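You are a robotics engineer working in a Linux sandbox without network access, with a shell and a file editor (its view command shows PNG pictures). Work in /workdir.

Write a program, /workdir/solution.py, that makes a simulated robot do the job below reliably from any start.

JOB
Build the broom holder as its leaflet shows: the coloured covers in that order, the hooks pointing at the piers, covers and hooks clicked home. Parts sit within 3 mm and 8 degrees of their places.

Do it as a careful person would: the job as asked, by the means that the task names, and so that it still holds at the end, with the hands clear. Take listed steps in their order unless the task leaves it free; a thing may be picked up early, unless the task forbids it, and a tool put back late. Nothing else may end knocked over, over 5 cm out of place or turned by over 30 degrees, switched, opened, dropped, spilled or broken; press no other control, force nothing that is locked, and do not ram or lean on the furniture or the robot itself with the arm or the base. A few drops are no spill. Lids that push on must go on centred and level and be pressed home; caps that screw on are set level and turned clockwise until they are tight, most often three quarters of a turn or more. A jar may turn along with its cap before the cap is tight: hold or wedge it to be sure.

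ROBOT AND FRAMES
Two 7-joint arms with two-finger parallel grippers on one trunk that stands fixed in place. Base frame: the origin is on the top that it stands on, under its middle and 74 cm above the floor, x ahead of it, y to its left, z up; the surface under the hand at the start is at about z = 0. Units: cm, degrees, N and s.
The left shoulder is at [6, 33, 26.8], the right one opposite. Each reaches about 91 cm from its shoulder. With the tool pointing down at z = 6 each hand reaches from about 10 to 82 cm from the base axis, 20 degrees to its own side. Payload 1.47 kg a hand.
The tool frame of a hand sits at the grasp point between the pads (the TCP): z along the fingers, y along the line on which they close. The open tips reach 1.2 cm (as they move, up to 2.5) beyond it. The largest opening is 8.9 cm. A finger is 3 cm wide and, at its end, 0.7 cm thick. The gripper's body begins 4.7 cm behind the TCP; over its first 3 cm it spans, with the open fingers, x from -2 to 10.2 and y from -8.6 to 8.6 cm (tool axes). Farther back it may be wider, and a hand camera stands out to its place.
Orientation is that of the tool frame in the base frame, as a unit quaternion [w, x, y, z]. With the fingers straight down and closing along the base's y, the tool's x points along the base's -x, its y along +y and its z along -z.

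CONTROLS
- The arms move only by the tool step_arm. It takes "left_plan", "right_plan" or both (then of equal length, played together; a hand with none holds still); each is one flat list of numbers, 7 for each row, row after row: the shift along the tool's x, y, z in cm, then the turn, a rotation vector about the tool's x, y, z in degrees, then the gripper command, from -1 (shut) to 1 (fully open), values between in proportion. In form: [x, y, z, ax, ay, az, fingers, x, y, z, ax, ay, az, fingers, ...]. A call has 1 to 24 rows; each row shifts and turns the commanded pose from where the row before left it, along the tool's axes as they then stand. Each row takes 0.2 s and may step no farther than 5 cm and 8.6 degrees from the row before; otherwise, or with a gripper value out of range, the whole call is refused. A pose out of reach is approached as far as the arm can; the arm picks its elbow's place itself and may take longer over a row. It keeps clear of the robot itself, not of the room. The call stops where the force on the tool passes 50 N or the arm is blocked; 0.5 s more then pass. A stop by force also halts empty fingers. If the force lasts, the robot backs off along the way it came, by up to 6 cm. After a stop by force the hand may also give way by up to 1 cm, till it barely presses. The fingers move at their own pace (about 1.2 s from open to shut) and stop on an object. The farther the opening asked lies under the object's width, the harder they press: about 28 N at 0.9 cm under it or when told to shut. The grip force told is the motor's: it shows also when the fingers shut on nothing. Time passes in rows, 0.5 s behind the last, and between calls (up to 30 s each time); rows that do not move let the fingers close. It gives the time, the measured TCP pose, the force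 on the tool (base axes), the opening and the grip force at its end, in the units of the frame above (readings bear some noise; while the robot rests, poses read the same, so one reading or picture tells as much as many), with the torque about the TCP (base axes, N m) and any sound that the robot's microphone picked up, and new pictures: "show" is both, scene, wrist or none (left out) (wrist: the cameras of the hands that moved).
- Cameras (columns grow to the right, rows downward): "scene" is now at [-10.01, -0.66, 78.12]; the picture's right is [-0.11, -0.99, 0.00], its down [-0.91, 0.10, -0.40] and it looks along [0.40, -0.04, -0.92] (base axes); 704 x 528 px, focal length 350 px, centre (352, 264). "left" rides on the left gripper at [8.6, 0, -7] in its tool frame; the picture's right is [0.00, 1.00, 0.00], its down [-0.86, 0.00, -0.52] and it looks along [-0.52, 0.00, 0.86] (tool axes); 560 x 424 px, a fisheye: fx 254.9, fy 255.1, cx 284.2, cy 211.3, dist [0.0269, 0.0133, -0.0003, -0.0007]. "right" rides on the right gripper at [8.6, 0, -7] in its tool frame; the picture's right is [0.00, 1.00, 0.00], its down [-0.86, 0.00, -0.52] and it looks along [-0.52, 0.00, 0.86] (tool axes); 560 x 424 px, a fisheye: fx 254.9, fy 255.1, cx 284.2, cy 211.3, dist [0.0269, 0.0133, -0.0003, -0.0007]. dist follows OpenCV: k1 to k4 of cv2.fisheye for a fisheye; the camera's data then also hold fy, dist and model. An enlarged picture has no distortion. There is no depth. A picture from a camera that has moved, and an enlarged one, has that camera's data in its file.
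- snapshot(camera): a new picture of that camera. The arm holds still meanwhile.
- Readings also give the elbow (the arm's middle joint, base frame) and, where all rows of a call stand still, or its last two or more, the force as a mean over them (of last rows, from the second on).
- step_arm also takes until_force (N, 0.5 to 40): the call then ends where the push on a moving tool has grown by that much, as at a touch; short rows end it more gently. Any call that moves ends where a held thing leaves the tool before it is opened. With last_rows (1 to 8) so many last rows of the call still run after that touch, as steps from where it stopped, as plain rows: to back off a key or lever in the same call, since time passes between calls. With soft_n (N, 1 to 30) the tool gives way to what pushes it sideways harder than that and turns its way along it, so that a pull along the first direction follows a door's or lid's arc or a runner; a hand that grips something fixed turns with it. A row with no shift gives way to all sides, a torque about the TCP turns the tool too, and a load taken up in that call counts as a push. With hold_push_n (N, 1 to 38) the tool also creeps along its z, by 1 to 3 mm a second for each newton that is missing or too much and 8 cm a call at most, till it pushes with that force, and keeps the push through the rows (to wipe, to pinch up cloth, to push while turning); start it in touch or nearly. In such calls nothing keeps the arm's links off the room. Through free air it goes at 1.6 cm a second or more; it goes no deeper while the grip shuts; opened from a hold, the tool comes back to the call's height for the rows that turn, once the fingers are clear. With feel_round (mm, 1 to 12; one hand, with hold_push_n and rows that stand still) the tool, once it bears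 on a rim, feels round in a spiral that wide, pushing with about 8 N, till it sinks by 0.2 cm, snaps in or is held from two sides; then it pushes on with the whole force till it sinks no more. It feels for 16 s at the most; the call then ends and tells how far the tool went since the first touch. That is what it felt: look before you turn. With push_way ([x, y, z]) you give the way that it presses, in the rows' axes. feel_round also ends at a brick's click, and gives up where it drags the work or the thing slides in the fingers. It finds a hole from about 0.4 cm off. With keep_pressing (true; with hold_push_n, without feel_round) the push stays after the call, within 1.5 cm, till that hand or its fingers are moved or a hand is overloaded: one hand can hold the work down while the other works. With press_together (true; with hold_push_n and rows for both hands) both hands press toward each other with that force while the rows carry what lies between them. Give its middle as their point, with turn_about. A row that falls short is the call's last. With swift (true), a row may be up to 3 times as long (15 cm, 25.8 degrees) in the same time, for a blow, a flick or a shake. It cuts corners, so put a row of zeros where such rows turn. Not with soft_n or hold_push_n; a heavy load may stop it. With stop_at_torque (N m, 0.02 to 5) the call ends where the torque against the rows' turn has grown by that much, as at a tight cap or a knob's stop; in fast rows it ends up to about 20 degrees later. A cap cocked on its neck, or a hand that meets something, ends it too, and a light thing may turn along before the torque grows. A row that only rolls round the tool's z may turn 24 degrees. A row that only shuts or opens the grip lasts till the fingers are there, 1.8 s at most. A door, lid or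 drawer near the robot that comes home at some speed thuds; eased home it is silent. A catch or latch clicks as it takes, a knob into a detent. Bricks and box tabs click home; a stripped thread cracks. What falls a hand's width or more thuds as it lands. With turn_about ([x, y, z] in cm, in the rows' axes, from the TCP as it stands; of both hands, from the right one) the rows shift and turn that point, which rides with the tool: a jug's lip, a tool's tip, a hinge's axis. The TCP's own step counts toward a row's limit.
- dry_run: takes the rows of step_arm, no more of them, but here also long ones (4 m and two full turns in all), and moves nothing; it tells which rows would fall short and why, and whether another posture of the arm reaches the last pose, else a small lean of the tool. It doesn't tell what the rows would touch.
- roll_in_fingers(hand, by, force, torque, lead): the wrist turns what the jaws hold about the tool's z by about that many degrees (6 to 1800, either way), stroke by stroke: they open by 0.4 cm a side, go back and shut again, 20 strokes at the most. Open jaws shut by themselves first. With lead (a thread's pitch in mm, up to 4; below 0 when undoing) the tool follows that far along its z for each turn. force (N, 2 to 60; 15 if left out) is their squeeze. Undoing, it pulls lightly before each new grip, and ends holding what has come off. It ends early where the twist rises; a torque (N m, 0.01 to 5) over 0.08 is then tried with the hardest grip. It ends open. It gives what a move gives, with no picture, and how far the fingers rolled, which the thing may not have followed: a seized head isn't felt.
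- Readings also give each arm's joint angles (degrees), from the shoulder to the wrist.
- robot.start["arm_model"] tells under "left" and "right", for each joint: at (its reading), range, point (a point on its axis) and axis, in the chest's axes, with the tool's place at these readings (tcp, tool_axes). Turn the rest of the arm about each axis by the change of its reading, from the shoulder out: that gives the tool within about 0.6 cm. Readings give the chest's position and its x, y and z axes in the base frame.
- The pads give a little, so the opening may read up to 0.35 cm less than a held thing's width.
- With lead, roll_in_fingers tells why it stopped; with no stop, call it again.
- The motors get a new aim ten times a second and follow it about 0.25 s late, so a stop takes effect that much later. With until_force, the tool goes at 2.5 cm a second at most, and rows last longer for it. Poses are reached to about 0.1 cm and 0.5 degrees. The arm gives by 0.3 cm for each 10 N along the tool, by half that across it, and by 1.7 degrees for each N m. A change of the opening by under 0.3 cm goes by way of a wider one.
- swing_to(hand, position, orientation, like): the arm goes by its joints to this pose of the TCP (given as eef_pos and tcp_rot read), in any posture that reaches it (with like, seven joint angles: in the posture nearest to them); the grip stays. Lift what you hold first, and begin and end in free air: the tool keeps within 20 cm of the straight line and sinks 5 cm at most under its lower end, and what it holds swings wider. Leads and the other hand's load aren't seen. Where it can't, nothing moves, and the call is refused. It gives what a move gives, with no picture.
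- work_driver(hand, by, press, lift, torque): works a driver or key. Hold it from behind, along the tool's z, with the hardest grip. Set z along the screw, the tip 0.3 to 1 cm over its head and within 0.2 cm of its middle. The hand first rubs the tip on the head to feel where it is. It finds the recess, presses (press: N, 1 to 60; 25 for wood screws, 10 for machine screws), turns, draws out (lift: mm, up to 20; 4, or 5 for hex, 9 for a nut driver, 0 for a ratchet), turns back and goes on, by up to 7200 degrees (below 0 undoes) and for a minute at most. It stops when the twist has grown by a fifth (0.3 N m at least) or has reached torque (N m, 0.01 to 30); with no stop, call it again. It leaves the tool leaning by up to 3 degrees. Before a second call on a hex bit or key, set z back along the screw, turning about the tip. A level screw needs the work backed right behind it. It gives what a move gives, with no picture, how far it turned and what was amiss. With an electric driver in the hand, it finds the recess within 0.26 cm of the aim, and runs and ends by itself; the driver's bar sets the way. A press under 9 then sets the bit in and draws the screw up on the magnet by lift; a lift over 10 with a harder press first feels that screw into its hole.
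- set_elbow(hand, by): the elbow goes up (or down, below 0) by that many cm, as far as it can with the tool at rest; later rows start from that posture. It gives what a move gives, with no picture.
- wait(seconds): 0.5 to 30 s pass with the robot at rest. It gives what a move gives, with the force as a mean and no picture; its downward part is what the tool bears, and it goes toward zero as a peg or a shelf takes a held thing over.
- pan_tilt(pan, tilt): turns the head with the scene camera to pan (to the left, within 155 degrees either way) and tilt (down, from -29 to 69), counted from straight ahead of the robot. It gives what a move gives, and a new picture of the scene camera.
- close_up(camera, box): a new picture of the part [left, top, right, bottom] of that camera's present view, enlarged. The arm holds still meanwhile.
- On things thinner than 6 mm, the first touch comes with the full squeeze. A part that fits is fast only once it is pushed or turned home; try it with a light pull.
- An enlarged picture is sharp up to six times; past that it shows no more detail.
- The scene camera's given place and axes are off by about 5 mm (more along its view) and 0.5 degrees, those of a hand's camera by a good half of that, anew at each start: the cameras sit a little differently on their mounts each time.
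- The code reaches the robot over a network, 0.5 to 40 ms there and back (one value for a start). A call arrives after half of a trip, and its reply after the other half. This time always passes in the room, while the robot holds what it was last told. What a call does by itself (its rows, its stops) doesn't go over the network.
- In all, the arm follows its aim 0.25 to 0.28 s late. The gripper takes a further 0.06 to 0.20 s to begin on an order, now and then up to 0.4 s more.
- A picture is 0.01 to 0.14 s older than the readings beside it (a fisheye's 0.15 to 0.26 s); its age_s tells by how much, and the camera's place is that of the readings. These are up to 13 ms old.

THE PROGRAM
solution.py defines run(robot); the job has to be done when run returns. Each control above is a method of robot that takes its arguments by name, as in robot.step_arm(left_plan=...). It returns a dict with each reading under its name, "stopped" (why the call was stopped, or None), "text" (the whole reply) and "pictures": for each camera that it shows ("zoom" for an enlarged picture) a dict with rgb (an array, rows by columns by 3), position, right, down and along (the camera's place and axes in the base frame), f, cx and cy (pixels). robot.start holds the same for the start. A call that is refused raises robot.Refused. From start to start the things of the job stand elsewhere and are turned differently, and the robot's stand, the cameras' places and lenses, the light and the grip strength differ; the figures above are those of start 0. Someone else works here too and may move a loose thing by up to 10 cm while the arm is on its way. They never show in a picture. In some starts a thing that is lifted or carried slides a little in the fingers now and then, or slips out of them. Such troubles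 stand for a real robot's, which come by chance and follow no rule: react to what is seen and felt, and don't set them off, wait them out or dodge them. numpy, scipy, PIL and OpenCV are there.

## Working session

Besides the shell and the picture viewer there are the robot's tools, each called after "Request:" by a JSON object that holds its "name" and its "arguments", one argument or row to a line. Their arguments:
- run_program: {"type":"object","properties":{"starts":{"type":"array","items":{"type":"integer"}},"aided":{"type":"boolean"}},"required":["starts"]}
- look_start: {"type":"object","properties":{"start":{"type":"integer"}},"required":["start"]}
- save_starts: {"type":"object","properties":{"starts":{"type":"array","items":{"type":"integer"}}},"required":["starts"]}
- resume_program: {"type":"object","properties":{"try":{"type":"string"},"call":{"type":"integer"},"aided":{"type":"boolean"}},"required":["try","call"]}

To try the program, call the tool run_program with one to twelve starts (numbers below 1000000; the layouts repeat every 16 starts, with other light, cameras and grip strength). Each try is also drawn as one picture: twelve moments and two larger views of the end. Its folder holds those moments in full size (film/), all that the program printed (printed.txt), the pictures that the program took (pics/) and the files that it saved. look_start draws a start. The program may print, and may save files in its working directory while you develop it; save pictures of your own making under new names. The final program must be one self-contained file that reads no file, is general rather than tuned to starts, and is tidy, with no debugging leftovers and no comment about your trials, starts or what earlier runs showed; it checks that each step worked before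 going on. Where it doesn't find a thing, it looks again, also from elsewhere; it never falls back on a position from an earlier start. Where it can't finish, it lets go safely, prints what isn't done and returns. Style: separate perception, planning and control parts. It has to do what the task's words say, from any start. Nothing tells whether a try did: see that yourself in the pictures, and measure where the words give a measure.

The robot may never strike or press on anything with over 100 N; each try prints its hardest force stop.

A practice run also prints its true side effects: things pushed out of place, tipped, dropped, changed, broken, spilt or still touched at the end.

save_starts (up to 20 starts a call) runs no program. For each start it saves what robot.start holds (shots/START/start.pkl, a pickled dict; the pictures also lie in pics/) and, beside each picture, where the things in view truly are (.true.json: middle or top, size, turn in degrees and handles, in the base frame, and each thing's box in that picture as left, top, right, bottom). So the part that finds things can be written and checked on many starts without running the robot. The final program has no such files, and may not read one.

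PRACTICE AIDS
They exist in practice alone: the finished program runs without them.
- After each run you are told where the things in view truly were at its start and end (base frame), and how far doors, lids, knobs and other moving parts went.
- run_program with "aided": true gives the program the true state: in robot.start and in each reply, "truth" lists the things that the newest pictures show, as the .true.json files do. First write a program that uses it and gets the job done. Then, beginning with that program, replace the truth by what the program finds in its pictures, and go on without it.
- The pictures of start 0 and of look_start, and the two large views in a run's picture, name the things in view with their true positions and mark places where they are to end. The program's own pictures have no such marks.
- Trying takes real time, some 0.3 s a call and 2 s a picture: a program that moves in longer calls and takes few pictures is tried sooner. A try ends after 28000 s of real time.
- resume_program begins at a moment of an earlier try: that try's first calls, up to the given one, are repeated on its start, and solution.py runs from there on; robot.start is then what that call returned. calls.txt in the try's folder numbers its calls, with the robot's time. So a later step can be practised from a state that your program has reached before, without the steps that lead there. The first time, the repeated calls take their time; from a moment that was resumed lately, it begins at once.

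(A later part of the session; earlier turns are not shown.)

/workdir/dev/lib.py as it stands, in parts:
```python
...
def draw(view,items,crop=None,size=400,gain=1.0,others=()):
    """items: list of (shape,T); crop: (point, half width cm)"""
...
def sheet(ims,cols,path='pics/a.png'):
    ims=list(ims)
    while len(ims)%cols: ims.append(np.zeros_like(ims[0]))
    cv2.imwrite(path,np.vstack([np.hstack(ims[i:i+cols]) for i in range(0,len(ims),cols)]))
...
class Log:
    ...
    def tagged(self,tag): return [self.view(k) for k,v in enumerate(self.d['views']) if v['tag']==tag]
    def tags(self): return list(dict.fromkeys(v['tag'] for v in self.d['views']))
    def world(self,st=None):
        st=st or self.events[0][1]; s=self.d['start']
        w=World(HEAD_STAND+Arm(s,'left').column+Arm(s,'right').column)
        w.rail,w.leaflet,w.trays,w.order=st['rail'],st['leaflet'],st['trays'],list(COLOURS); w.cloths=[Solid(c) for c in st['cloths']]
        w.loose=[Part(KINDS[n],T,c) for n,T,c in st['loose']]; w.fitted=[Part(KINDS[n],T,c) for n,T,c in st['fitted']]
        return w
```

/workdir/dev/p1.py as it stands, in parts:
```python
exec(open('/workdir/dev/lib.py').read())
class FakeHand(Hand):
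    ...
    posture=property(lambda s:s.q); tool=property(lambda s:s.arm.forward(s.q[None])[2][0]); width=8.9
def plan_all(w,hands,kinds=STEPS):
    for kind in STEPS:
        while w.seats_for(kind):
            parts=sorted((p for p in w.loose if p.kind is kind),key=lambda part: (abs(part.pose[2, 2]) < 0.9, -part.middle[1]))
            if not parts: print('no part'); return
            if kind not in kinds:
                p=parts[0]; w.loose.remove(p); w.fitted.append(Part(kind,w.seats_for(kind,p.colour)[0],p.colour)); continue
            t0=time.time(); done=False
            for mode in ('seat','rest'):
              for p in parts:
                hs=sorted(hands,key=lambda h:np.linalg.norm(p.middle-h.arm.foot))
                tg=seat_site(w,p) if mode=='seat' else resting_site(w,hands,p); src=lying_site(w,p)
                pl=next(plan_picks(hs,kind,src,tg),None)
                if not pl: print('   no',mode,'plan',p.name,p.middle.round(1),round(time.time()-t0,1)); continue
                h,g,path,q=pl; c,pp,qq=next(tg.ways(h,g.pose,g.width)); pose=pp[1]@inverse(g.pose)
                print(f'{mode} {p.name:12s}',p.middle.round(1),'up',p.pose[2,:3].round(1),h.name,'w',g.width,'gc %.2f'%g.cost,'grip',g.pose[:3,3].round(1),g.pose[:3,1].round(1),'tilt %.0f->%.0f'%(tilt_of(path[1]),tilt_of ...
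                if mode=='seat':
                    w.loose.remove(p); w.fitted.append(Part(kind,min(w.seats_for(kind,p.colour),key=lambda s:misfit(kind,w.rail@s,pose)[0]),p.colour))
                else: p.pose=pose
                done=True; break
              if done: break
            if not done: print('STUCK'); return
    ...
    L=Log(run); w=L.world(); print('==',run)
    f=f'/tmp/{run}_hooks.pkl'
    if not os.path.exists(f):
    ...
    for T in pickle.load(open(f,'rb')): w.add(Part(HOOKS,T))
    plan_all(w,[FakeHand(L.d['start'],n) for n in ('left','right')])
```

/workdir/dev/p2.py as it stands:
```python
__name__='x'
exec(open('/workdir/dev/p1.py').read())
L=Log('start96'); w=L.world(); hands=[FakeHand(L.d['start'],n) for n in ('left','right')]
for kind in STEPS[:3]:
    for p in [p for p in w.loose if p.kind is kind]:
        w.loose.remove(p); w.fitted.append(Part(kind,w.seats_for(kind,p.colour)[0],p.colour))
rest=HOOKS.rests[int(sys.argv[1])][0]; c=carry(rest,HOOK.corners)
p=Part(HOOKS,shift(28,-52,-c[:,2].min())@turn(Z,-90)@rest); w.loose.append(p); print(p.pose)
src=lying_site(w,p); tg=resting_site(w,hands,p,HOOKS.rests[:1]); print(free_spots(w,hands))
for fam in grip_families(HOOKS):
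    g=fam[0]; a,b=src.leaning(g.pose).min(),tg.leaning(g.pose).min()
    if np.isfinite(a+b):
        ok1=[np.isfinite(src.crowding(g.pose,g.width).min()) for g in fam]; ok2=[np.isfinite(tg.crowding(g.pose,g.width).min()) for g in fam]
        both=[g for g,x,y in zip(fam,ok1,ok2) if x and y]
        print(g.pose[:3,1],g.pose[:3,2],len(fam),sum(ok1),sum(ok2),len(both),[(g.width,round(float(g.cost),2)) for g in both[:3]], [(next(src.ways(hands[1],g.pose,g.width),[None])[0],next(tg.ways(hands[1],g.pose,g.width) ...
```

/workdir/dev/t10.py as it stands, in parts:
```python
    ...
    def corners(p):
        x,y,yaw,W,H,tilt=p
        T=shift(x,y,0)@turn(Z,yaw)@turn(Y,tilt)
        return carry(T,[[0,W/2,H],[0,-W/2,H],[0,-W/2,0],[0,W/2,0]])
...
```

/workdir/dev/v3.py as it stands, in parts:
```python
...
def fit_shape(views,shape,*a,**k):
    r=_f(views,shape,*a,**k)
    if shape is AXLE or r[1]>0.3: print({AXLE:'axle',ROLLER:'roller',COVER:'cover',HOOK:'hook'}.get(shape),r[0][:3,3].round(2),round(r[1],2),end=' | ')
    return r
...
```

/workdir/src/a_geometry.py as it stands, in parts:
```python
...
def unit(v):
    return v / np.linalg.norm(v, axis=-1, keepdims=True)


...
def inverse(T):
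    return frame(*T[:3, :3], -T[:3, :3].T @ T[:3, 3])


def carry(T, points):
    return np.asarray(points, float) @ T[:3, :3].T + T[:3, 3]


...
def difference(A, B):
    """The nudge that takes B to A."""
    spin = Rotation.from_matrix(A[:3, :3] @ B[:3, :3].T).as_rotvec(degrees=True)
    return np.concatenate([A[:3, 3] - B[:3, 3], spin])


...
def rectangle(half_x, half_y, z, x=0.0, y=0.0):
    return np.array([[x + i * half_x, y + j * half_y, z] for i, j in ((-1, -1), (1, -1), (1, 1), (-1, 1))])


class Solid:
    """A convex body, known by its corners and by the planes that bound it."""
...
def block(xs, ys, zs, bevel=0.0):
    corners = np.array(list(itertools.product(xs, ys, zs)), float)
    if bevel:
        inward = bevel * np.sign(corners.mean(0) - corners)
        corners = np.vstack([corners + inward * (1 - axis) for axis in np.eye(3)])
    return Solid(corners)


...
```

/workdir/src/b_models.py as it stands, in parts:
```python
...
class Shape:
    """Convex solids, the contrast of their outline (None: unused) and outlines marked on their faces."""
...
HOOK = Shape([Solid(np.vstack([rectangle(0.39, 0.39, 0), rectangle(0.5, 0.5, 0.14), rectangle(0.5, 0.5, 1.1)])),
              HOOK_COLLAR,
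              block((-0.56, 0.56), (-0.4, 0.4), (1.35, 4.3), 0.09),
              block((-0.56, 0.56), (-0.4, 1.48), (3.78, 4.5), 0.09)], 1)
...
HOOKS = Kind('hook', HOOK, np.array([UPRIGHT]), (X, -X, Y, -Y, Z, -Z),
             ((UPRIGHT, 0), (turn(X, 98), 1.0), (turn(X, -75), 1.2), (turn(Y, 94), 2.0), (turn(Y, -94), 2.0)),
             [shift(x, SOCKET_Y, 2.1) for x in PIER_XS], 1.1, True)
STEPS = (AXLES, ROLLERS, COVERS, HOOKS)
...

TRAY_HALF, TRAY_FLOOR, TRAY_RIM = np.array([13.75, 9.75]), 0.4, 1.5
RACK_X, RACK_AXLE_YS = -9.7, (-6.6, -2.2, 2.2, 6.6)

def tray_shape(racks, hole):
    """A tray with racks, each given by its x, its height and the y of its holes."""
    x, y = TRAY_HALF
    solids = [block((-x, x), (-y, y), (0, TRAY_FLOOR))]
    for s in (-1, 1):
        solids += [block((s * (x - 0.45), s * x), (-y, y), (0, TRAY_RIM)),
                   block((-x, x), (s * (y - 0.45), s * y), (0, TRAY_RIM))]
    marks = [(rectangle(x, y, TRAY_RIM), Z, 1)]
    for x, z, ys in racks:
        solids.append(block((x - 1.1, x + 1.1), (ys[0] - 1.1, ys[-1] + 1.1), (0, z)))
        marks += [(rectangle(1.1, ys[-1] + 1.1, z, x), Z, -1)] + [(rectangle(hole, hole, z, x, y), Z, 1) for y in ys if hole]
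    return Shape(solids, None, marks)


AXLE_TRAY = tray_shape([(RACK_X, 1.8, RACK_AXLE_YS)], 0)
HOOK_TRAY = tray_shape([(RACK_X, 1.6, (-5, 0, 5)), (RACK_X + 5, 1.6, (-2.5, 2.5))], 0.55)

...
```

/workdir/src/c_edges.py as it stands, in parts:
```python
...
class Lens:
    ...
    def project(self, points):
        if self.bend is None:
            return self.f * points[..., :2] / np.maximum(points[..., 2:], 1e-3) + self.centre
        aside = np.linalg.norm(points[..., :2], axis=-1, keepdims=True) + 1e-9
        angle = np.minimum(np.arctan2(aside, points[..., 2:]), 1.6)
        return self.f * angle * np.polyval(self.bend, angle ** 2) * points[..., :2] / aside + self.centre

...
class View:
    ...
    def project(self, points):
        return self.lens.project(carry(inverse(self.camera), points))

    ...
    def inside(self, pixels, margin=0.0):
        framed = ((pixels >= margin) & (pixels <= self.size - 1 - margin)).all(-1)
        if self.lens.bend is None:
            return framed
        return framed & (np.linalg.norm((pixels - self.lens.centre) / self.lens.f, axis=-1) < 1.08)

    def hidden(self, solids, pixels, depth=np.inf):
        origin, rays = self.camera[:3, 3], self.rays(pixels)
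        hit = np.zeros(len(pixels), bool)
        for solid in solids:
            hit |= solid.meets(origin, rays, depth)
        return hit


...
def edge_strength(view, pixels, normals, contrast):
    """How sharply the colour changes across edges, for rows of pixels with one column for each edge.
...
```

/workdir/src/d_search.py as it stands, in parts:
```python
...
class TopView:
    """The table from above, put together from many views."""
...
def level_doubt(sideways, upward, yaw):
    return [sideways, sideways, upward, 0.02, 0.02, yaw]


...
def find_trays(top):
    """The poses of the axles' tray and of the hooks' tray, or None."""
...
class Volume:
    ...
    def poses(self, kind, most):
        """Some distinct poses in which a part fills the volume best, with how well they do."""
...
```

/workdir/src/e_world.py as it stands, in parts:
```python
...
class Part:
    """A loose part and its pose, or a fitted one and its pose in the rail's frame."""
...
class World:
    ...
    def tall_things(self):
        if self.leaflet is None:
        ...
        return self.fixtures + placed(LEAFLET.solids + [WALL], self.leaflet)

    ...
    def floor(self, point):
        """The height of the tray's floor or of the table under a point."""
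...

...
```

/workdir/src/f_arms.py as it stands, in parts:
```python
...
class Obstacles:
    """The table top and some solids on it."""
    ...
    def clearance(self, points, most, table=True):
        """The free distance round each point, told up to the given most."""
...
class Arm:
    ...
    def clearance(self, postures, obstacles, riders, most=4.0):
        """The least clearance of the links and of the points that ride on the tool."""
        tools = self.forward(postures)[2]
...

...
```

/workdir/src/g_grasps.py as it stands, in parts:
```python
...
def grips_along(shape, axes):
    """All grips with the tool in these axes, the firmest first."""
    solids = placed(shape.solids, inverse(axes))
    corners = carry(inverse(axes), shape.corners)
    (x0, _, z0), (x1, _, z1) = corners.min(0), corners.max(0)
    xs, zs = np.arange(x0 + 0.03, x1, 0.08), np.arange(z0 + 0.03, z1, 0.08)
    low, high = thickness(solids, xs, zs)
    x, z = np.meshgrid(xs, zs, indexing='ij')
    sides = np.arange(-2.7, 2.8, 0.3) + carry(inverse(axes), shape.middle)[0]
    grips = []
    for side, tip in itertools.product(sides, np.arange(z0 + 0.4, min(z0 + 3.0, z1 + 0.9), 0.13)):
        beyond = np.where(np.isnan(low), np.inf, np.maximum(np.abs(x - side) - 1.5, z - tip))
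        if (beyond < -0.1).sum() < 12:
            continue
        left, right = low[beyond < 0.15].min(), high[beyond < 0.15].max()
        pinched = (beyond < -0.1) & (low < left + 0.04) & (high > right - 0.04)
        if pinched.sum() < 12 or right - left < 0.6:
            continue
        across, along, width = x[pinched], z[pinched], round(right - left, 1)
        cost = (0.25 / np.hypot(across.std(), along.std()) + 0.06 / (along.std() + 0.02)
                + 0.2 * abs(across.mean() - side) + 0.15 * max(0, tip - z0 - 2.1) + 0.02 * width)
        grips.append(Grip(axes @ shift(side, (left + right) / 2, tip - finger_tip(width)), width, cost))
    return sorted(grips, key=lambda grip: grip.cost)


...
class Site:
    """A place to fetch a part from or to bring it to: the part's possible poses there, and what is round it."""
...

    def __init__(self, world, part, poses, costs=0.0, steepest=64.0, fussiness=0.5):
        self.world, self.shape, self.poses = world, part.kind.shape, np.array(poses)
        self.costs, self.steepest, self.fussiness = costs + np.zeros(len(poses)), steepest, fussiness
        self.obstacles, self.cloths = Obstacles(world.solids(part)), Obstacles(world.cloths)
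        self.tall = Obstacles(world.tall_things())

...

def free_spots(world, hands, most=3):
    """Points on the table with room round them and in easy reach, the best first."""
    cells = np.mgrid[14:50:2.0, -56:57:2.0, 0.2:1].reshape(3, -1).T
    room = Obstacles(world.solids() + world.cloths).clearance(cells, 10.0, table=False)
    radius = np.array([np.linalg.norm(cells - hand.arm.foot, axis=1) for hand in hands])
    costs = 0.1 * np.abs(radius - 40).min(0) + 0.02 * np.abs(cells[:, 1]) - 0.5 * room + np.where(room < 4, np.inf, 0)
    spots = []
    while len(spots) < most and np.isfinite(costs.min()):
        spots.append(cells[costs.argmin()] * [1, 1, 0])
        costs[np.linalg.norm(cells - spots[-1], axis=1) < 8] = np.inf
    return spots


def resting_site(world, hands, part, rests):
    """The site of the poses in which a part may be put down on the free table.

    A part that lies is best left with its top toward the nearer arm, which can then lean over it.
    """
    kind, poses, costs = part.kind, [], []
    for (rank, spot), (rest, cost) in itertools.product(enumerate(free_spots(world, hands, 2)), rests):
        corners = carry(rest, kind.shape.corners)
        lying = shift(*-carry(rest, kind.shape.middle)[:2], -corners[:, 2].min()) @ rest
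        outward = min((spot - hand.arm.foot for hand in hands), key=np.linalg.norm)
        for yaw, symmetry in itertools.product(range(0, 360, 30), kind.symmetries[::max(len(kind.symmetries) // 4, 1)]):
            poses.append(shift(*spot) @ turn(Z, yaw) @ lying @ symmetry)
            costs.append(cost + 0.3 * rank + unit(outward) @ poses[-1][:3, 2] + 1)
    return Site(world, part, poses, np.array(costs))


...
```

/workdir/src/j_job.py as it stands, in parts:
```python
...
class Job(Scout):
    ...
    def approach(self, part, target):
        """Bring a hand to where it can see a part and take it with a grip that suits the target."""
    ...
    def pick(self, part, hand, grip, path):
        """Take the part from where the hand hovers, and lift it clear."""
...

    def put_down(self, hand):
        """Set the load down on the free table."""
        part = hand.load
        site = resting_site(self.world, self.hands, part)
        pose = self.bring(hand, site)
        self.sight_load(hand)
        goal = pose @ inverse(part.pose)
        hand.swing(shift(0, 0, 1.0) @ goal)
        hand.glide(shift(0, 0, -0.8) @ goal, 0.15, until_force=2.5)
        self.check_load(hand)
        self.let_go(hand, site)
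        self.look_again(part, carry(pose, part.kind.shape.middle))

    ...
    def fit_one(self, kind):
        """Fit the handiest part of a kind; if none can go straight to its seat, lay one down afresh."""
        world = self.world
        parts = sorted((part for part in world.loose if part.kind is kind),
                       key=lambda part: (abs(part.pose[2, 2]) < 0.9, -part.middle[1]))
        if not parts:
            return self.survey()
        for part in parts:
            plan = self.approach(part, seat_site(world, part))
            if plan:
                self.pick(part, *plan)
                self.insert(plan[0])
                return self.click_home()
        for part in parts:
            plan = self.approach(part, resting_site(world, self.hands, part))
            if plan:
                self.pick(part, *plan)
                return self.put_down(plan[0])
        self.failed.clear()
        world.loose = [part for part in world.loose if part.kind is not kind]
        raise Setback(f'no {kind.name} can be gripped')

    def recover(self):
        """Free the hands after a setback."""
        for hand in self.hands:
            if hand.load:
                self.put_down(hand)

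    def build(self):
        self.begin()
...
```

```bash
cd /workdir && python3 - <<'E'
p='src/g_grasps.py'; s=open(p).read()
i=s.index("def free_spots"); j=s.index("def resting_site")
s=s[:i]+'''def free_spots(world, hands, part, most):
    """Points on the table or in a tray with room round them and in easy reach, the best first, with their costs."""
    cells = np.mgrid[12:54:1.5, -63:64:1.5, :1].reshape(3, -1).T
    solids = world.solids(part) + world.cloths
    room, headroom = (Obstacles(solid for solid in solids if solid.corners[:, 2].max() > z).clearance(cells + z * Z, most, False)
                      for z, most in ((0.7, 6.0), (2.8, 16.0)))
    radius = np.array([np.linalg.norm(cells - hand.arm.foot, axis=1) for hand in hands])
    costs = 0.03 * np.abs(radius - 40).min(0) + 0.012 * np.linalg.norm(cells - part.middle * [1, 1, 0], axis=1)
    costs += 0.15 * (6 - room) + 0.05 * (16 - headroom) + np.where(room < 3.3, np.inf, 0)
    spots = []
    while len(spots) < most and np.isfinite(costs.min()):
        cell = cells[costs.argmin()]
        spots.append((cell + world.floor(cell) * Z, costs.min()))
        costs[np.linalg.norm(cells - cell, axis=1) < 9] = np.inf
    return spots


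'''+s[j:]
s=s.replace("for (rank, spot), (rest, cost) in itertools.product(enumerate(free_spots(world, hands, 2)), rests):","for (spot, toll), (rest, cost) in itertools.product(free_spots(world, hands, part, 6), rests):")
s=s.replace("costs.append(cost + 0.3 * rank + unit(outward) @ poses[-1][:3, 2] + 1)","costs.append(cost + toll + unit(outward) @ poses[-1][:3, 2] + 1)")
s=s.replace("    return Site(world, part, poses, np.array(costs))","    return Site(world, part, poses, np.array(costs) - min(costs))")
open(p,'w').write(s)
E
sed -i 's/free_spots(w,hands)/free_spots(w,hands,p,6)/' dev/p2.py; time timeout 300 python3 dev/p2.py 3 | sed 's/np.float64//g'
```

```text
[[ -0.      1.      0.     28.   ]
 [  0.07    0.     -0.998 -52.   ]
 [ -0.998   0.     -0.07    0.892]
 [  0.      0.      0.      1.   ]]
[(array([ 37.5, -57. ,   0. ]), (0.12660244694620937)), (array([ 46.5, -52.5,   0. ]), (0.4381827876191106)), (array([ 45., -63.,   0.]), (0.5021074155254625)), (array([ 48., -42.,   0.]), (0.5123619118461791)), (array([ 36. , -40.5,   0.4]), (0.6053457394367434)), (array([ 30., -51.,   0.]), (0.7132672341027957))]
[0. 1. 0.] [ 0.866  0.    -0.5  ] 213 52 156 23 [((1.9), 1.48), ((0.8), 1.49), ((1.9), 1.53)] [((1.6500099725805555), None), ((1.6600646200221068), None)]
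[0. 1. 0.] [ 0.707  0.    -0.707] 205 41 187 28 [((0.8), 1.14), ((0.8), 1.31), ((1.9), 1.48)] [((2.127630614650591), (1.2599994779586035)), ((2.1255306181150733), (1.2324666035108587))]
[ 0. -1.  0.] [ 0.707  0.    -0.707] 211 45 189 28 [((0.8), 1.15), ((0.8), 1.32), ((1.9), 1.47)] [(None, (1.3674240441082217)), (None, (1.3669582078799207))]
[ 0. -1.  0.] [ 0.866  0.    -0.5  ] 210 47 153 18 [((1.9), 1.49), ((0.8), 1.51), ((1.9), 1.53)] [((1.3056387073804396), (1.8629296383357081)), ((1.3041001988379168), (1.8687281543034817))]
real	0m16.677s
user	0m15.759s
sys	0m0.970s
```

```bash
cd /workdir && python3 - <<'E'
p='src/g_grasps.py'; s=open(p).read()
s=s.replace("steepest=64.0","steepest=66.0")
open(p,'w').write(s)
p='src/j_job.py'; s=open(p).read()
s=s.replace('''    def put_down(self, hand):
        """Set the load down on the free table."""
        part = hand.load
        site = resting_site(self.world, self.hands, part)
''','''    def put_down(self, hand, site):
        """Set the load down at a resting site."""
        part = hand.load
''')
s=s.replace('''        for part in parts:
            plan = self.approach(part, resting_site(world, self.hands, part))
            if plan:
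                self.pick(part, *plan)
                return self.put_down(plan[0])
''','''        for rests, part in itertools.product((kind.rests[:1], kind.rests[1:]), parts):
            site = resting_site(world, self.hands, part, rests) if rests else None
            plan = site and self.approach(part, site)
            if plan:
                self.pick(part, *plan)
                return self.put_down(plan[0], site)
''')
s=s.replace('''                self.put_down(hand)

''','''                part = Part(hand.load.kind, hand.tool @ hand.load.pose)
                self.put_down(hand, resting_site(self.world, [hand], part, part.kind.rests))

''')
open(p,'w').write(s)
p='dev/p1.py'; s=open(p).read()
s=s.replace("for mode in ('seat','rest'):","n+=1\n            if n>24: print('LOOP'); return\n            for mode in ('seat','up','rest'):").replace("resting_site(w,hands,p)","resting_site(w,hands,p,kind.rests[:1] if mode=='up' else kind.rests[1:])").replace("def plan_all(w,hands,kinds=STEPS):\n","def plan_all(w,hands,kinds=STEPS):\n    n=0\n")
open(p,'w').write(s)
E
time timeout 500 python3 dev/p1.py start96 start115 | cut -c1-230 | tail -32
```

```text
seat green cover  [ 35.5 -41.9   0.9] up [0. 0. 1.] right w 3.8 gc 0.62 grip [-0.6  0.   2.6] [0. 1. 0.] tilt 0->0 open 4.6 5.6 pc 0.36 [7. 1. 6.] 0.2s
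seat hook         [ 14.6 -28.7   2.6] up [-0. -0.  1.] right w 1.1 gc 0.54 grip [0.  1.3 4.9] [1. 0. 0.] tilt 45->45 open 2.9 2.9 pc 1.53 [-16.  -3.   2.] 8.5s
seat hook         [ 23.6 -34.    2.7] up [-0.  0.  1.] right w 1.1 gc 0.52 grip [0.  0.8 5. ] [1. 0. 0.] tilt 15->15 open 2.9 2.9 pc 0.40 [ 8. -3.  2.] 0.6s
seat hook         [ 15.7 -44.7   2.6] up [ 0. -0.  1.] right w 1.1 gc 0.47 grip [0.  0.3 4.8] [1. 0. 0.] tilt 0->0 open 2.9 2.9 pc 0.33 [-0. -3.  2.] 2.8s
   no seat plan hook [ 15.6 -37.1   2.1] 0.5
   no seat plan hook [ 23.3 -48.7   0.7] 0.9
up hook         [ 15.6 -37.1   2.1] up [-1.   0.   0.1] right w 0.8 gc 1.15 grip [-2.5  0.   3.4] [ 0. -1.  0.] tilt 39->45 open 2.6 2.6 pc 1.37 (array([ 39.3, -55.5,   0. ]), array([0., 0., 1.])) 2.7s
seat hook         [ 39.  -55.5   2.2] up [0. 0. 1.] right w 1.1 gc 0.47 grip [0.  0.3 4.8] [1. 0. 0.] tilt 0->0 open 2.9 2.9 pc 0.36 [-8. -3.  2.] 0.2s
   no seat plan hook [ 23.3 -48.7   0.7] 0.3
up hook         [ 23.3 -48.7   0.7] up [-1.  -0.  -0.1] right w 0.8 gc 1.51 grip [-2.8  0.   3.2] [ 0. -1.  0.] tilt 34->60 open 2.6 2.6 pc 1.87 (array([ 39.3, -55.7,   0. ]), array([0., 0., 1.])) 2.0s
seat hook         [ 39.  -55.5   2.2] up [0. 0. 1.] right w 1.1 gc 0.52 grip [0.  0.8 5. ] [-1.  0.  0.] tilt 15->15 open 2.9 2.9 pc 1.09 [16. -3.  2.] 0.5s
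== start115
seat axle         [28.2 40.2  2.8] up [-0. -0.  1.] left w 0.8 gc 0.53 grip [-0.2  0.   4.5] [0. 1. 0.] tilt 15->15 open 2.6 2.6 pc 1.01 [-3.  1.  2.] 1.0s
seat axle         [28.2 35.8  2.8] up [-0. -0.  1.] left w 0.8 gc 0.53 grip [-0.2  0.   4.5] [0. 1. 0.] tilt 15->15 open 2.6 1.6 pc 1.03 [-11.   1.   2.] 0.8s
seat axle         [28.1 31.4  2.8] up [-0. -0.  1.] left w 0.8 gc 0.53 grip [-0.2  0.   4.5] [0. 1. 0.] tilt 15->15 open 2.6 2.6 pc 0.77 [5. 1. 2.] 0.7s
seat axle         [28.1 27.   2.8] up [-0. -0.  1.] left w 0.8 gc 0.53 grip [-0.2  0.   4.5] [0. 1. 0.] tilt 15->15 open 2.6 2.6 pc 0.80 [13.  1.  2.] 0.6s
seat roller       [40.2 48.2  1.4] up [ 0. -0.  1.] left w 3.3 gc 0.57 grip [0.  0.  2.7] [0. 1. 0.] tilt 0->0 open 5.1 5.1 pc 0.36 [-11.   1.   3.] 0.3s
seat roller       [27.2 45.6  1.4] up [-0. -0.  1.] left w 3.3 gc 0.62 grip [0.3 0.  2.7] [0. 1. 0.] tilt 0->0 open 5.1 5.1 pc 0.56 [-3.  1.  3.] 0.8s
seat roller       [36.9 41.4  1.7] up [ 0. -0.  1.] left w 3.3 gc 0.79 grip [1.2 0.  2.7] [0. 1. 0.] tilt 0->0 open 5.1 5.1 pc 0.82 [5. 1. 3.] 0.4s
seat roller       [41.8 34.9  1.7] up [ 0. -0.  1.] left w 3.3 gc 0.65 grip [-0.4  0.   2.9] [0. 1. 0.] tilt 15->15 open 5.1 5.1 pc 0.56 [13.  1.  3.] 0.4s
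seat yellow cover [ 47.  -24.4   1. ] up [-0.  0.  1.] right w 4.8 gc 0.61 grip [0.  0.6 2.4] [1. 0. 0.] tilt 0->0 open 5.6 6.6 pc 0.27 [-1.  1.  6.] 0.8s
seat blue cover   [ 40.4 -27.2   0.9] up [-0.  0.  1.] right w 3.8 gc 0.62 grip [-0.6  0.   2.6] [0. 1. 0.] tilt 0->0 open 5.6 5.6 pc 0.84 [14.  1.  6.] 0.2s
seat green cover  [ 40.3 -35.7   0.9] up [-0.  0.  1.] right w 3.8 gc 0.62 grip [-0.6  0.   2.6] [0. 1. 0.] tilt 0->0 open 5.6 5.6 pc 0.57 [6. 1. 6.] 0.2s
seat red cover    [ 46.3 -44.6   0.5] up [0. 0. 1.] right w 3.8 gc 0.62 grip [-0.6  0.   2.6] [0. 1. 0.] tilt 0->0 open 5.6 5.6 pc 0.47 [-9.  1.  6.] 0.2s
seat hook         [ 28.5 -19.5   2.3] up [-0. -0.  1.] right w 1.1 gc 0.47 grip [0.  0.3 4.8] [-1.  0.  0.] tilt 1->0 open 2.9 2.9 pc 0.21 [-16.  -3.   2.] 0.3s
seat hook         [ 16.3 -28.1   2.3] up [0. 0. 1.] left w 1.1 gc 0.52 grip [0.  0.8 5. ] [1. 0. 0.] tilt 15->15 open 2.9 2.9 pc 0.81 [-8. -3.  2.] 2.4s
   no seat plan hook [ 25.6 -37.7   1.1] 0.3
seat hook         [ 34.7 -38.7   1.2] up [-0.  -1.   0.3] right w 1.1 gc 0.68 grip [ 0.  -1.1  4. ] [-1.  0.  0.] tilt 60->15 open 2.9 2.9 pc 0.40 [ 0. -3.  2.] 0.6s
   no seat plan hook [ 25.6 -37.7   1.1] 0.3
   no up plan hook [ 25.6 -37.7   1.1] 0.6
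   no rest plan hook [ 25.6 -37.7   1.1] 3.2
STUCK
real	1m2.056s
user	0m59.557s
sys	0m3.035s
```

```bash
cd /workdir && cat > dev/p3.py <<'E'
__name__='x'
exec(open('/workdir/dev/p1.py').read())
L=Log('start115'); w=L.world(); hands=[FakeHand(L.d['start'],n) for n in ('left','right')]
T=pickle.load(open('/tmp/start115_hooks.pkl','rb'))[2]; w.loose=[Part(HOOKS,T)]
print(inverse(w.trays[1])@T)
vs=L.tagged('spot2'); 
tray=Shape(HOOK_TRAY.solids,0)
sheet([draw(v,[(HOOK,T)]+[(Shape([s],0),w.trays[1]) for s in HOOK_TRAY.solids[1:]],(carry(T,HOOK.middle),5),560,1.5) for v in vs],2)
E
python3 dev/p3.py
```

```text
[[  0.009   0.991  -0.136 -12.196]
 [  0.068   0.135   0.989  -8.543]
 [  0.998  -0.018  -0.066   1.358]
 [  0.      0.      0.      1.   ]]
```

View /workdir/pics/a.png

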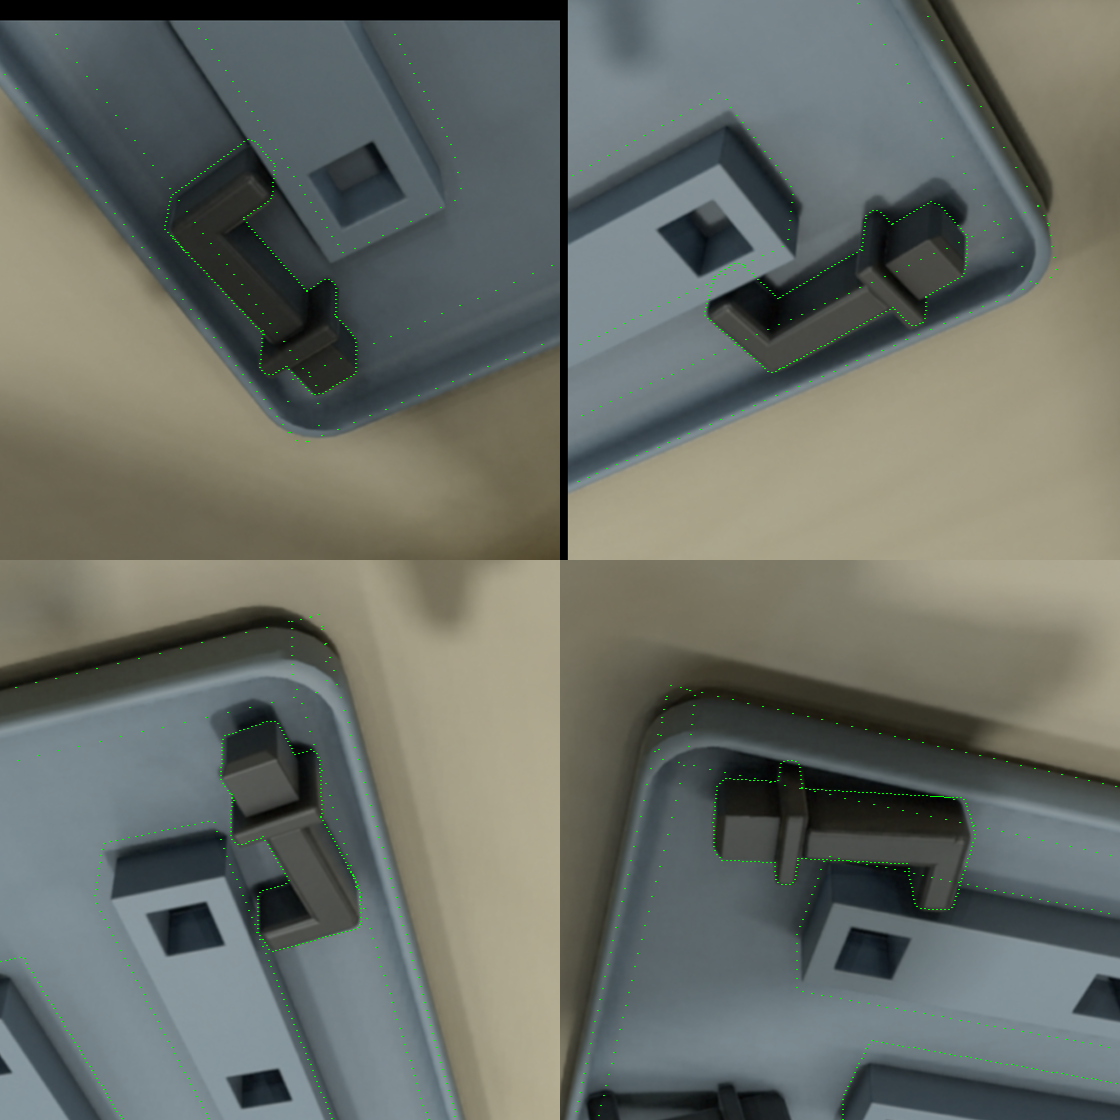

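```bash
cd /workdir && cat > dev/p4.py <<'E'
exec(open('/workdir/dev/lib.py').read())
def mark(c,con): return Shape([Solid(np.vstack([c-[0,0,0.01],c-[0,0,0.02]]))],None,[(c,Z,con)])
def line(vs,T,a,b,con,reach=0.4):
    """fit an edge from a to b (inside is to the left), free sideways and in z"""
    a,b=np.array(a,float),np.array(b,float); d=unit(b-a); n=np.cross(Z,d); P=a+np.linspace(0,1,60)[:,None]*(b-a)
    offs=np.mgrid[-0.7:0.7:0.025,-0.4:0.4:0.025].reshape(2,-1).T; sc=np.zeros(len(offs)); cnt=0
    for v in vs:
        W=carry(T,P); px=v.project(W); nn=v.project(carry(T,P-0.1*n))-px; t=unit(v.project(carry(T,P+0.1*d))-px); nn=unit(nn-(nn*t).sum(1,keepdims=True)*t)
        ok=v.inside(px,30)&~v.hidden(v.screens,px)
        if ok.sum()<3: continue
        Q=P[ok][None]+offs[:,:1,None]*(-n)+offs[:,1:,None]*Z
        sc+=np.minimum(edge_strength(v,v.project(carry(T,Q)),nn[ok],np.full(ok.sum(),con)),0.15).sum(1); cnt+=ok.sum()
    out=[]
    for _ in range(2):
        k=sc.argmax(); q=a-offs[k,0]*n+offs[k,1]*Z; out.append((round(float(q[np.abs(n).argmax()]),2),round(float(q[2]),2),round(float(sc[k]/max(cnt,1)),3))); sc[np.abs(offs[:,0]-offs[k,0])<0.15]=0
    return cnt,out
for run in ('start96','start115'):
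    L=Log(run); w=L.world(); vs=[v for t in L.tags()[1:] for v in L.tagged(t)]
    holes=Shape(HOOK_TRAY.solids,None,HOOK_TRAY.marks[1:])
    T,s=fit_shape(vs,holes,w.trays[1],level_doubt(1,0.3,2),(0.4,0.2,0.1,0.06)); print(run,difference(T,w.trays[1]),T[2,3],s); T[2,3]=0
    for nm,a,b,c in [('rack near',(-10.8,6,1.6),(-10.8,-6,1.6),-1),('rack far',(-8.6,-6,1.6),(-8.6,6,1.6),-1),('rack end-',(-10.7,-6.1,1.6),(-8.7,-6.1,1.6),-1),('rack end+',(-8.7,6.1,1.6),(-10.7,6.1,1.6),-1),
        ('rack2 near',(-5.8,3,1.6),(-5.8,-3,1.6),-1),('rack2 far',(-3.6,-3,1.6),(-3.6,3,1.6),-1),
        ('rim near',(-13.75,8,1.5),(-13.75,-8,1.5),0),('rim near in',(-13.4,8,1.5),(-13.4,-8,1.5),1),('rim -y',(-12,-9.75,1.5),(12,-9.75,1.5),0),('rim -y in',(-12,-9.4,1.5),(12,-9.4,1.5),1),('rim +y',(12,9.75,1.5),(-12,9.75,1.5),0),('rim +y in',(12,9.4,1.5),(-12,9.4,1.5),1)]:
        print('  ',nm,line(vs,T,a,b,c))
E
python3 dev/p4.py
```

```text
start96 [ 0.124 -0.057  0.042  0.    -0.     0.106] -0.06051014433047472 0.4491337228757276
   rack near (np.int64(485), [(-11.28, 1.58, 0.125), (-11.43, 1.38, 0.077)])
   rack far (np.int64(403), [(-9.12, 1.55, 0.148), (-9.28, 1.28, 0.073)])
   rack end- (np.int64(371), [(-6.05, 1.48, 0.123), (-6.2, 1.65, 0.094)])
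   rack end+ (np.int64(354), [(6.07, 1.55, 0.114), (5.6, 1.58, 0.089)])
   rack2 near (np.int64(274), [(-5.8, 1.5, 0.12), (-5.95, 1.85, 0.092)])
   rack2 far (np.int64(260), [(-3.65, 1.53, 0.133), (-3.83, 1.2, 0.083)])
   rim near (np.int64(431), [(-14.15, 1.38, 0.129), (-13.93, 1.32, 0.124)])
   rim near in (np.int64(433), [(-13.93, 1.32, 0.121), (-13.78, 1.83, 0.099)])
   rim -y (np.int64(283), [(-9.9, 1.32, 0.15), (-9.75, 1.1, 0.125)])
   rim -y in (np.int64(275), [(-9.95, 1.32, 0.148), (-9.78, 1.1, 0.121)])
   rim +y (np.int64(74), [(9.7, 1.25, 0.15), (9.95, 1.3, 0.15)])
   rim +y in (np.int64(78), [(9.7, 1.25, 0.15), (9.95, 1.32, 0.131)])
start115 [ 0.209  0.006  0.069 -0.    -0.     0.067] -0.0008266013849931018 0.5393171477035376
   rack near (np.int64(130), [(-11.3, 1.6, 0.146), (-11.48, 1.4, 0.082)])
   rack far (np.int64(151), [(-9.12, 1.58, 0.136), (-9.28, 1.9, 0.057)])
   rack end- (np.int64(322), [(-6.07, 1.62, 0.116), (-6.3, 1.23, 0.082)])
   rack end+ (np.int64(181), [(6.07, 1.62, 0.119), (6.25, 1.85, 0.088)])
   rack2 near (np.int64(155), [(-5.8, 1.6, 0.143), (-5.3, 1.6, 0.068)])
   rack2 far (np.int64(107), [(-3.65, 1.6, 0.15), (-3.5, 1.28, 0.07)])
   rim near (np.int64(140), [(-14.15, 1.38, 0.15), (-13.95, 1.32, 0.15)])
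   rim near in (np.int64(137), [(-13.95, 1.32, 0.15), (-13.78, 1.7, 0.097)])
   rim -y (np.int64(167), [(-9.93, 1.45, 0.15), (-9.75, 1.38, 0.137)])
   rim -y in (np.int64(170), [(-9.95, 1.43, 0.138), (-9.75, 1.4, 0.137)])
   rim +y (np.int64(80), [(9.78, 1.38, 0.145), (9.97, 1.35, 0.142)])
   rim +y in (np.int64(77), [(9.78, 1.38, 0.145), (10.0, 1.38, 0.112)])
```

```bash
cd /workdir && python3 - <<'E'
p='src/b_models.py'; s=open(p).read()
s=s.replace("TRAY_HALF, TRAY_FLOOR, TRAY_RIM = np.array([13.75, 9.75]), 0.4, 1.5\nRACK_X, RACK_AXLE_YS = -9.7,","TRAY_HALF, TRAY_FLOOR, TRAY_RIM = np.array([13.96, 9.96]), 0.4, 1.4\nRACK_X, RACK_AXLE_YS = -10.0,")
s=s.replace("""        solids += [block((s * (x - 0.45), s * x), (-y, y), (0, TRAY_RIM)),
                   block((-x, x), (s * (y - 0.45), s * y), (0, TRAY_RIM))]
""","""        solids += [block((s * (x - 0.3), s * x), (-y, y), (0, TRAY_RIM)),
                   block((-x, x), (s * (y - 0.3), s * y), (0, TRAY_RIM))]
        solids += [block((s * (x - 0.65), s * x), (t * (y - 0.65), t * y), (0, TRAY_RIM)) for t in (-1, 1)]
""")
s=s.replace("(RACK_X + 5, 1.6,","(RACK_X + 5.5, 1.6,")
open(p,'w').write(s)
E
cat > dev/p5.py <<'E'
exec(open('/workdir/dev/lib.py').read())
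ims=[]
for run in ('start96','start115'):
    L=Log(run); w=L.world(); wide=[v for v in L.tagged('') if v.point is None]; vs=[v for t in L.tags()[1:] for v in L.tagged(t)]
    A,H=find_trays(TopView(wide,w.tall_things()))
    T,s=fit_shape(vs,HOOK_TRAY,H,level_doubt(1,0.005,2),(0.4,0.2,0.1,0.06)); print(run,difference(T,H),s,[fit_shape(wide,S,U,level_doubt(1,0.3,2),(0.3,0.2)) [1] for S,U in ((AXLE_TRAY,A),(HOOK_TRAY,H))],carry(A,[(RACK_X,y,0) for y in RACK_AXLE_YS]).round(2).tolist())
    ims+=[draw(wide[k],[(AXLE_TRAY,A),(HOOK_TRAY,H)],(U[:3,3],17),520,1.5) for k,U in ((0,A),(2,A),(8,H))]
sheet(ims,3)
E
python3 dev/p5.py
```

```text
start96 [-0.049 -0.049 -0.006  0.001 -0.014 -0.042] 0.6460097989778847 [np.float64(0.4131646590704045), np.float64(0.5518393316815425)] [[18.04, 21.69, -0.0], [18.05, 26.09, -0.0], [18.06, 30.49, -0.0], [18.07, 34.89, -0.0]]
start115 [ 0.013  0.05  -0.001 -0.001 -0.002  0.16 ] 0.7844820431481992 [np.float64(0.5167049303379839), np.float64(0.6866417507541432)] [[27.68, 27.0, -0.0], [27.69, 31.4, -0.0], [27.71, 35.8, -0.0], [27.72, 40.2, -0.0]]
```

View /workdir/pics/a.png

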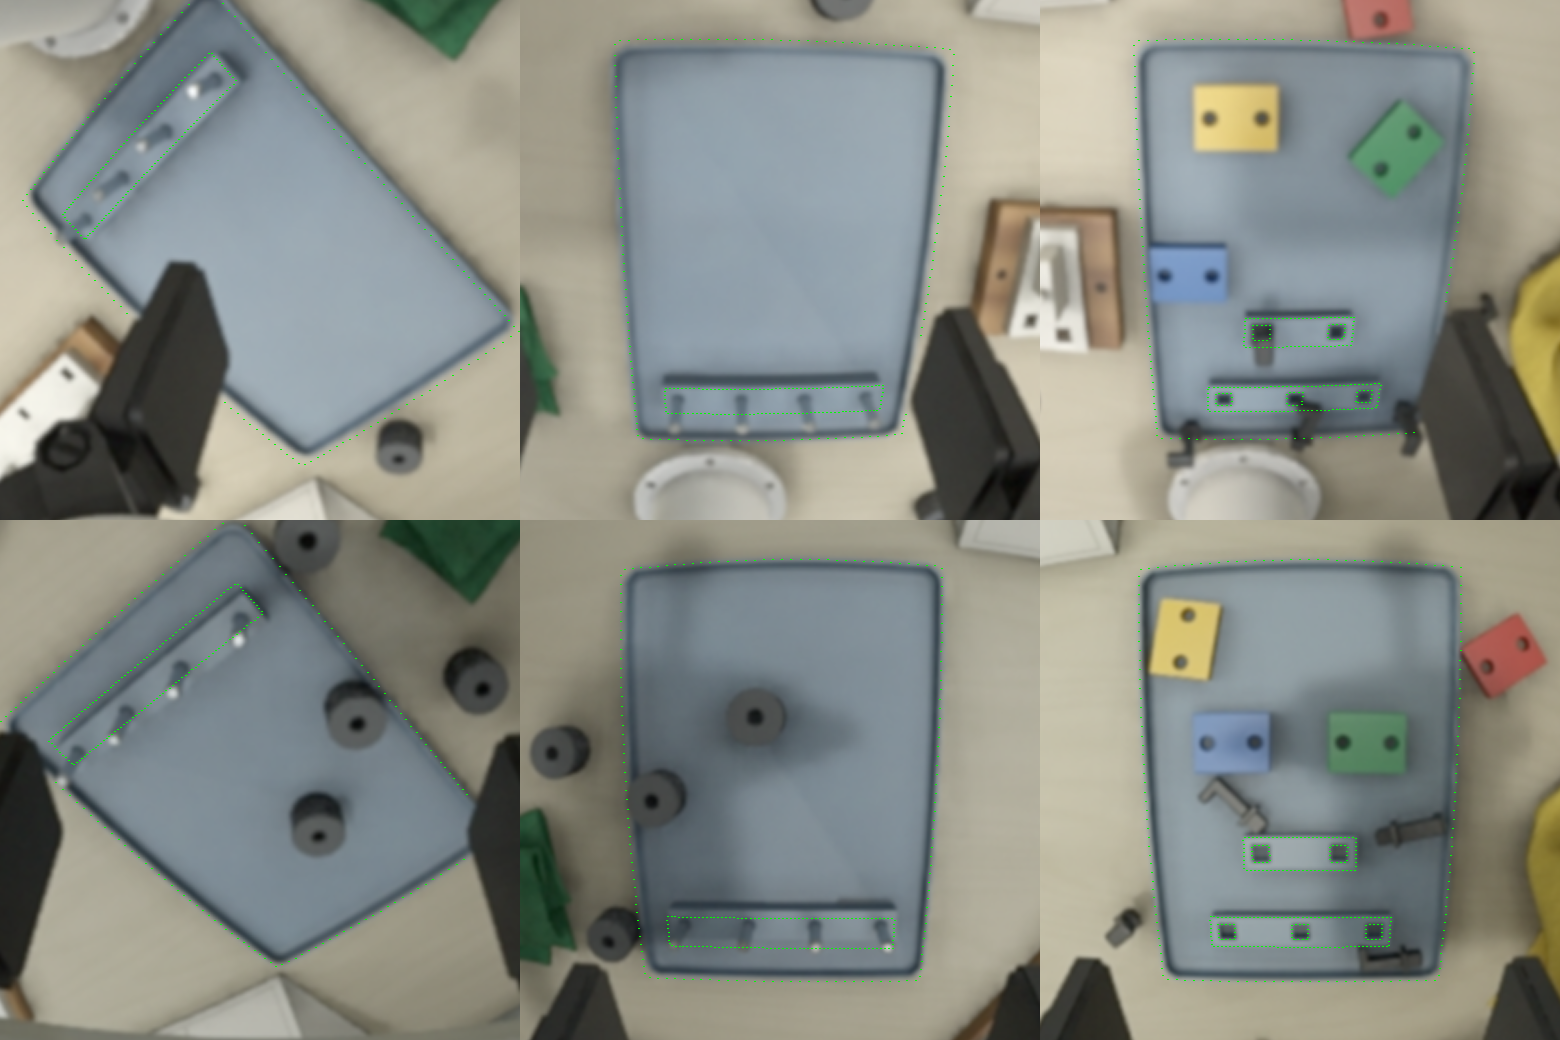

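```bash
cd /workdir && python3 - <<'E'
p='src/b_models.py'; s=open(p).read()
s=s.replace("RACK_X, RACK_AXLE_YS = -10.0,","RACK_X, RACK_AXLE_YS = -9.5,")
s=s.replace("[(RACK_X, 1.6, (-5, 0, 5)), (RACK_X + 5.5, 1.6,","[(-10.0, 1.6, (-5, 0, 5)), (-4.5, 1.6,")
s=s.replace("marks = [(rectangle(x, y, TRAY_RIM), Z, 1)]","marks = [(rectangle(x - 0.15, y - 0.15, TRAY_RIM), Z, 1)]")
open(p,'w').write(s)
p='src/g_grasps.py'; s=open(p).read()
s=s.replace("np.arange(z0 + 0.4, min(z0 + 3.0, z1 + 0.9), 0.13)","np.arange(z0 + 0.3, min(z0 + 3.0, z1 + 0.9), 0.12)")
s=s.replace("(beyond < -0.1).sum() < 12","(beyond < -0.08).sum() < 4").replace("pinched = (beyond < -0.1) &","pinched = (beyond < -0.08) &").replace("pinched.sum() < 12","pinched.sum() < 4")
open(p,'w').write(s)
E
python3 dev/p5.py
python3 - <<'E'
import re
s=open('/workdir/dev/p1.py').read()
s=s.replace("    f=f'/tmp/{run}_hooks.pkl'","    w.trays=find_trays(TopView([v for v in L.tagged('') if v.point is None],w.tall_things()))\n    f=f'/tmp/{run}_hooks.pkl'").replace("for n in ('left','right')])","for n in ('left','right')],[HOOKS])")
open('/workdir/dev/p1.py','w').write(s)
E
time timeout 500 python3 dev/p1.py start96 start115 | cut -c1-230 | tail -32
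```

```text
start96 [-0.044 -0.017 -0.005 -0.    -0.012  0.095] 0.6177412538165902 [np.float64(0.6357812789808007), np.float64(0.6305015487007909)] [[18.32, 21.93, -0.0], [18.31, 26.33, -0.0], [18.31, 30.73, -0.0], [18.3, 35.13, -0.0]]
start115 [ 0.001  0.03  -0.001 -0.001 -0.     0.059] 0.7555348143154023 [np.float64(0.5877577474842828), np.float64(0.7256243773728283)] [[28.29, 26.89, -0.0], [28.3, 31.29, -0.0], [28.31, 35.69, -0.0], [28.31, 40.09, -0.0]]
rest hook         [ 45.  -48.    0.7] up [ 1.   0.  -0.1] right w 1.6 gc 0.92 grip [1.9 0.  1.4] [ 0. -1.  0.] tilt 4->4 open 3.4 3.4 pc 1.24 (array([ 46.8, -49.4,   0.9]), array([ 1. ,  0. , -0.1])) 2.1s
   no seat plan hook [ 45.  -48.    0.7] 0.4
   no up plan hook [ 45.  -48.    0.7] 1.2
rest hook         [ 45.  -48.    0.7] up [ 1.   0.  -0.1] right w 1.6 gc 0.92 grip [1.9 0.  1.4] [ 0. -1.  0.] tilt 4->4 open 3.4 3.4 pc 1.24 (array([ 46.8, -49.4,   0.9]), array([ 1. ,  0. , -0.1])) 2.2s
   no seat plan hook [ 45.  -48.    0.7] 0.4
   no up plan hook [ 45.  -48.    0.7] 1.1
rest hook         [ 45.  -48.    0.7] up [ 1.   0.  -0.1] right w 1.6 gc 0.92 grip [1.9 0.  1.4] [ 0. -1.  0.] tilt 4->4 open 3.4 3.4 pc 1.24 (array([ 46.8, -49.4,   0.9]), array([ 1. ,  0. , -0.1])) 2.2s
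   no seat plan hook [ 45.  -48.    0.7] 0.4
   no up plan hook [ 45.  -48.    0.7] 1.1
rest hook         [ 45.  -48.    0.7] up [ 1.   0.  -0.1] right w 1.6 gc 0.92 grip [1.9 0.  1.4] [ 0. -1.  0.] tilt 4->4 open 3.4 3.4 pc 1.24 (array([ 46.8, -49.4,   0.9]), array([ 1. ,  0. , -0.1])) 2.0s
   no seat plan hook [ 45.  -48.    0.7] 0.3
   no up plan hook [ 45.  -48.    0.7] 0.9
rest hook         [ 45.  -48.    0.7] up [ 1.   0.  -0.1] right w 1.6 gc 0.92 grip [1.9 0.  1.4] [ 0. -1.  0.] tilt 4->4 open 3.4 3.4 pc 1.24 (array([ 46.8, -49.4,   0.9]), array([ 1. ,  0. , -0.1])) 1.9s
   no seat plan hook [ 45.  -48.    0.7] 0.4
   no up plan hook [ 45.  -48.    0.7] 1.1
rest hook         [ 45.  -48.    0.7] up [ 1.   0.  -0.1] right w 1.6 gc 0.92 grip [1.9 0.  1.4] [ 0. -1.  0.] tilt 4->4 open 3.4 3.4 pc 1.24 (array([ 46.8, -49.4,   0.9]), array([ 1. ,  0. , -0.1])) 2.1s
   no seat plan hook [ 45.  -48.    0.7] 0.4
   no up plan hook [ 45.  -48.    0.7] 1.1
rest hook         [ 45.  -48.    0.7] up [ 1.   0.  -0.1] right w 1.6 gc 0.92 grip [1.9 0.  1.4] [ 0. -1.  0.] tilt 4->4 open 3.4 3.4 pc 1.24 (array([ 46.8, -49.4,   0.9]), array([ 1. ,  0. , -0.1])) 2.1s
   no seat plan hook [ 45.  -48.    0.7] 0.4
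   no up plan hook [ 45.  -48.    0.7] 1.1
rest hook         [ 45.  -48.    0.7] up [ 1.   0.  -0.1] right w 1.6 gc 0.92 grip [1.9 0.  1.4] [ 0. -1.  0.] tilt 4->4 open 3.4 3.4 pc 1.24 (array([ 46.8, -49.4,   0.9]), array([ 1. ,  0. , -0.1])) 2.1s
   no seat plan hook [ 45.  -48.    0.7] 0.4
   no up plan hook [ 45.  -48.    0.7] 1.1
rest hook         [ 45.  -48.    0.7] up [ 1.   0.  -0.1] right w 1.6 gc 0.92 grip [1.9 0.  1.4] [ 0. -1.  0.] tilt 4->4 open 3.4 3.4 pc 1.24 (array([ 46.8, -49.4,   0.9]), array([ 1. ,  0. , -0.1])) 2.2s
   no seat plan hook [ 45.  -48.    0.7] 0.4
   no up plan hook [ 45.  -48.    0.7] 1.1
rest hook         [ 45.  -48.    0.7] up [ 1.   0.  -0.1] right w 1.6 gc 0.92 grip [1.9 0.  1.4] [ 0. -1.  0.] tilt 4->4 open 3.4 3.4 pc 1.24 (array([ 46.8, -49.4,   0.9]), array([ 1. ,  0. , -0.1])) 2.2s
   no seat plan hook [ 45.  -48.    0.7] 0.4
   no up plan hook [ 45.  -48.    0.7] 1.1
rest hook         [ 45.  -48.    0.7] up [ 1.   0.  -0.1] right w 1.6 gc 0.92 grip [1.9 0.  1.4] [ 0. -1.  0.] tilt 4->4 open 3.4 3.4 pc 1.24 (array([ 46.8, -49.4,   0.9]), array([ 1. ,  0. , -0.1])) 2.0s
LOOP
real	1m26.437s
user	1m27.554s
sys	0m0.602s
```

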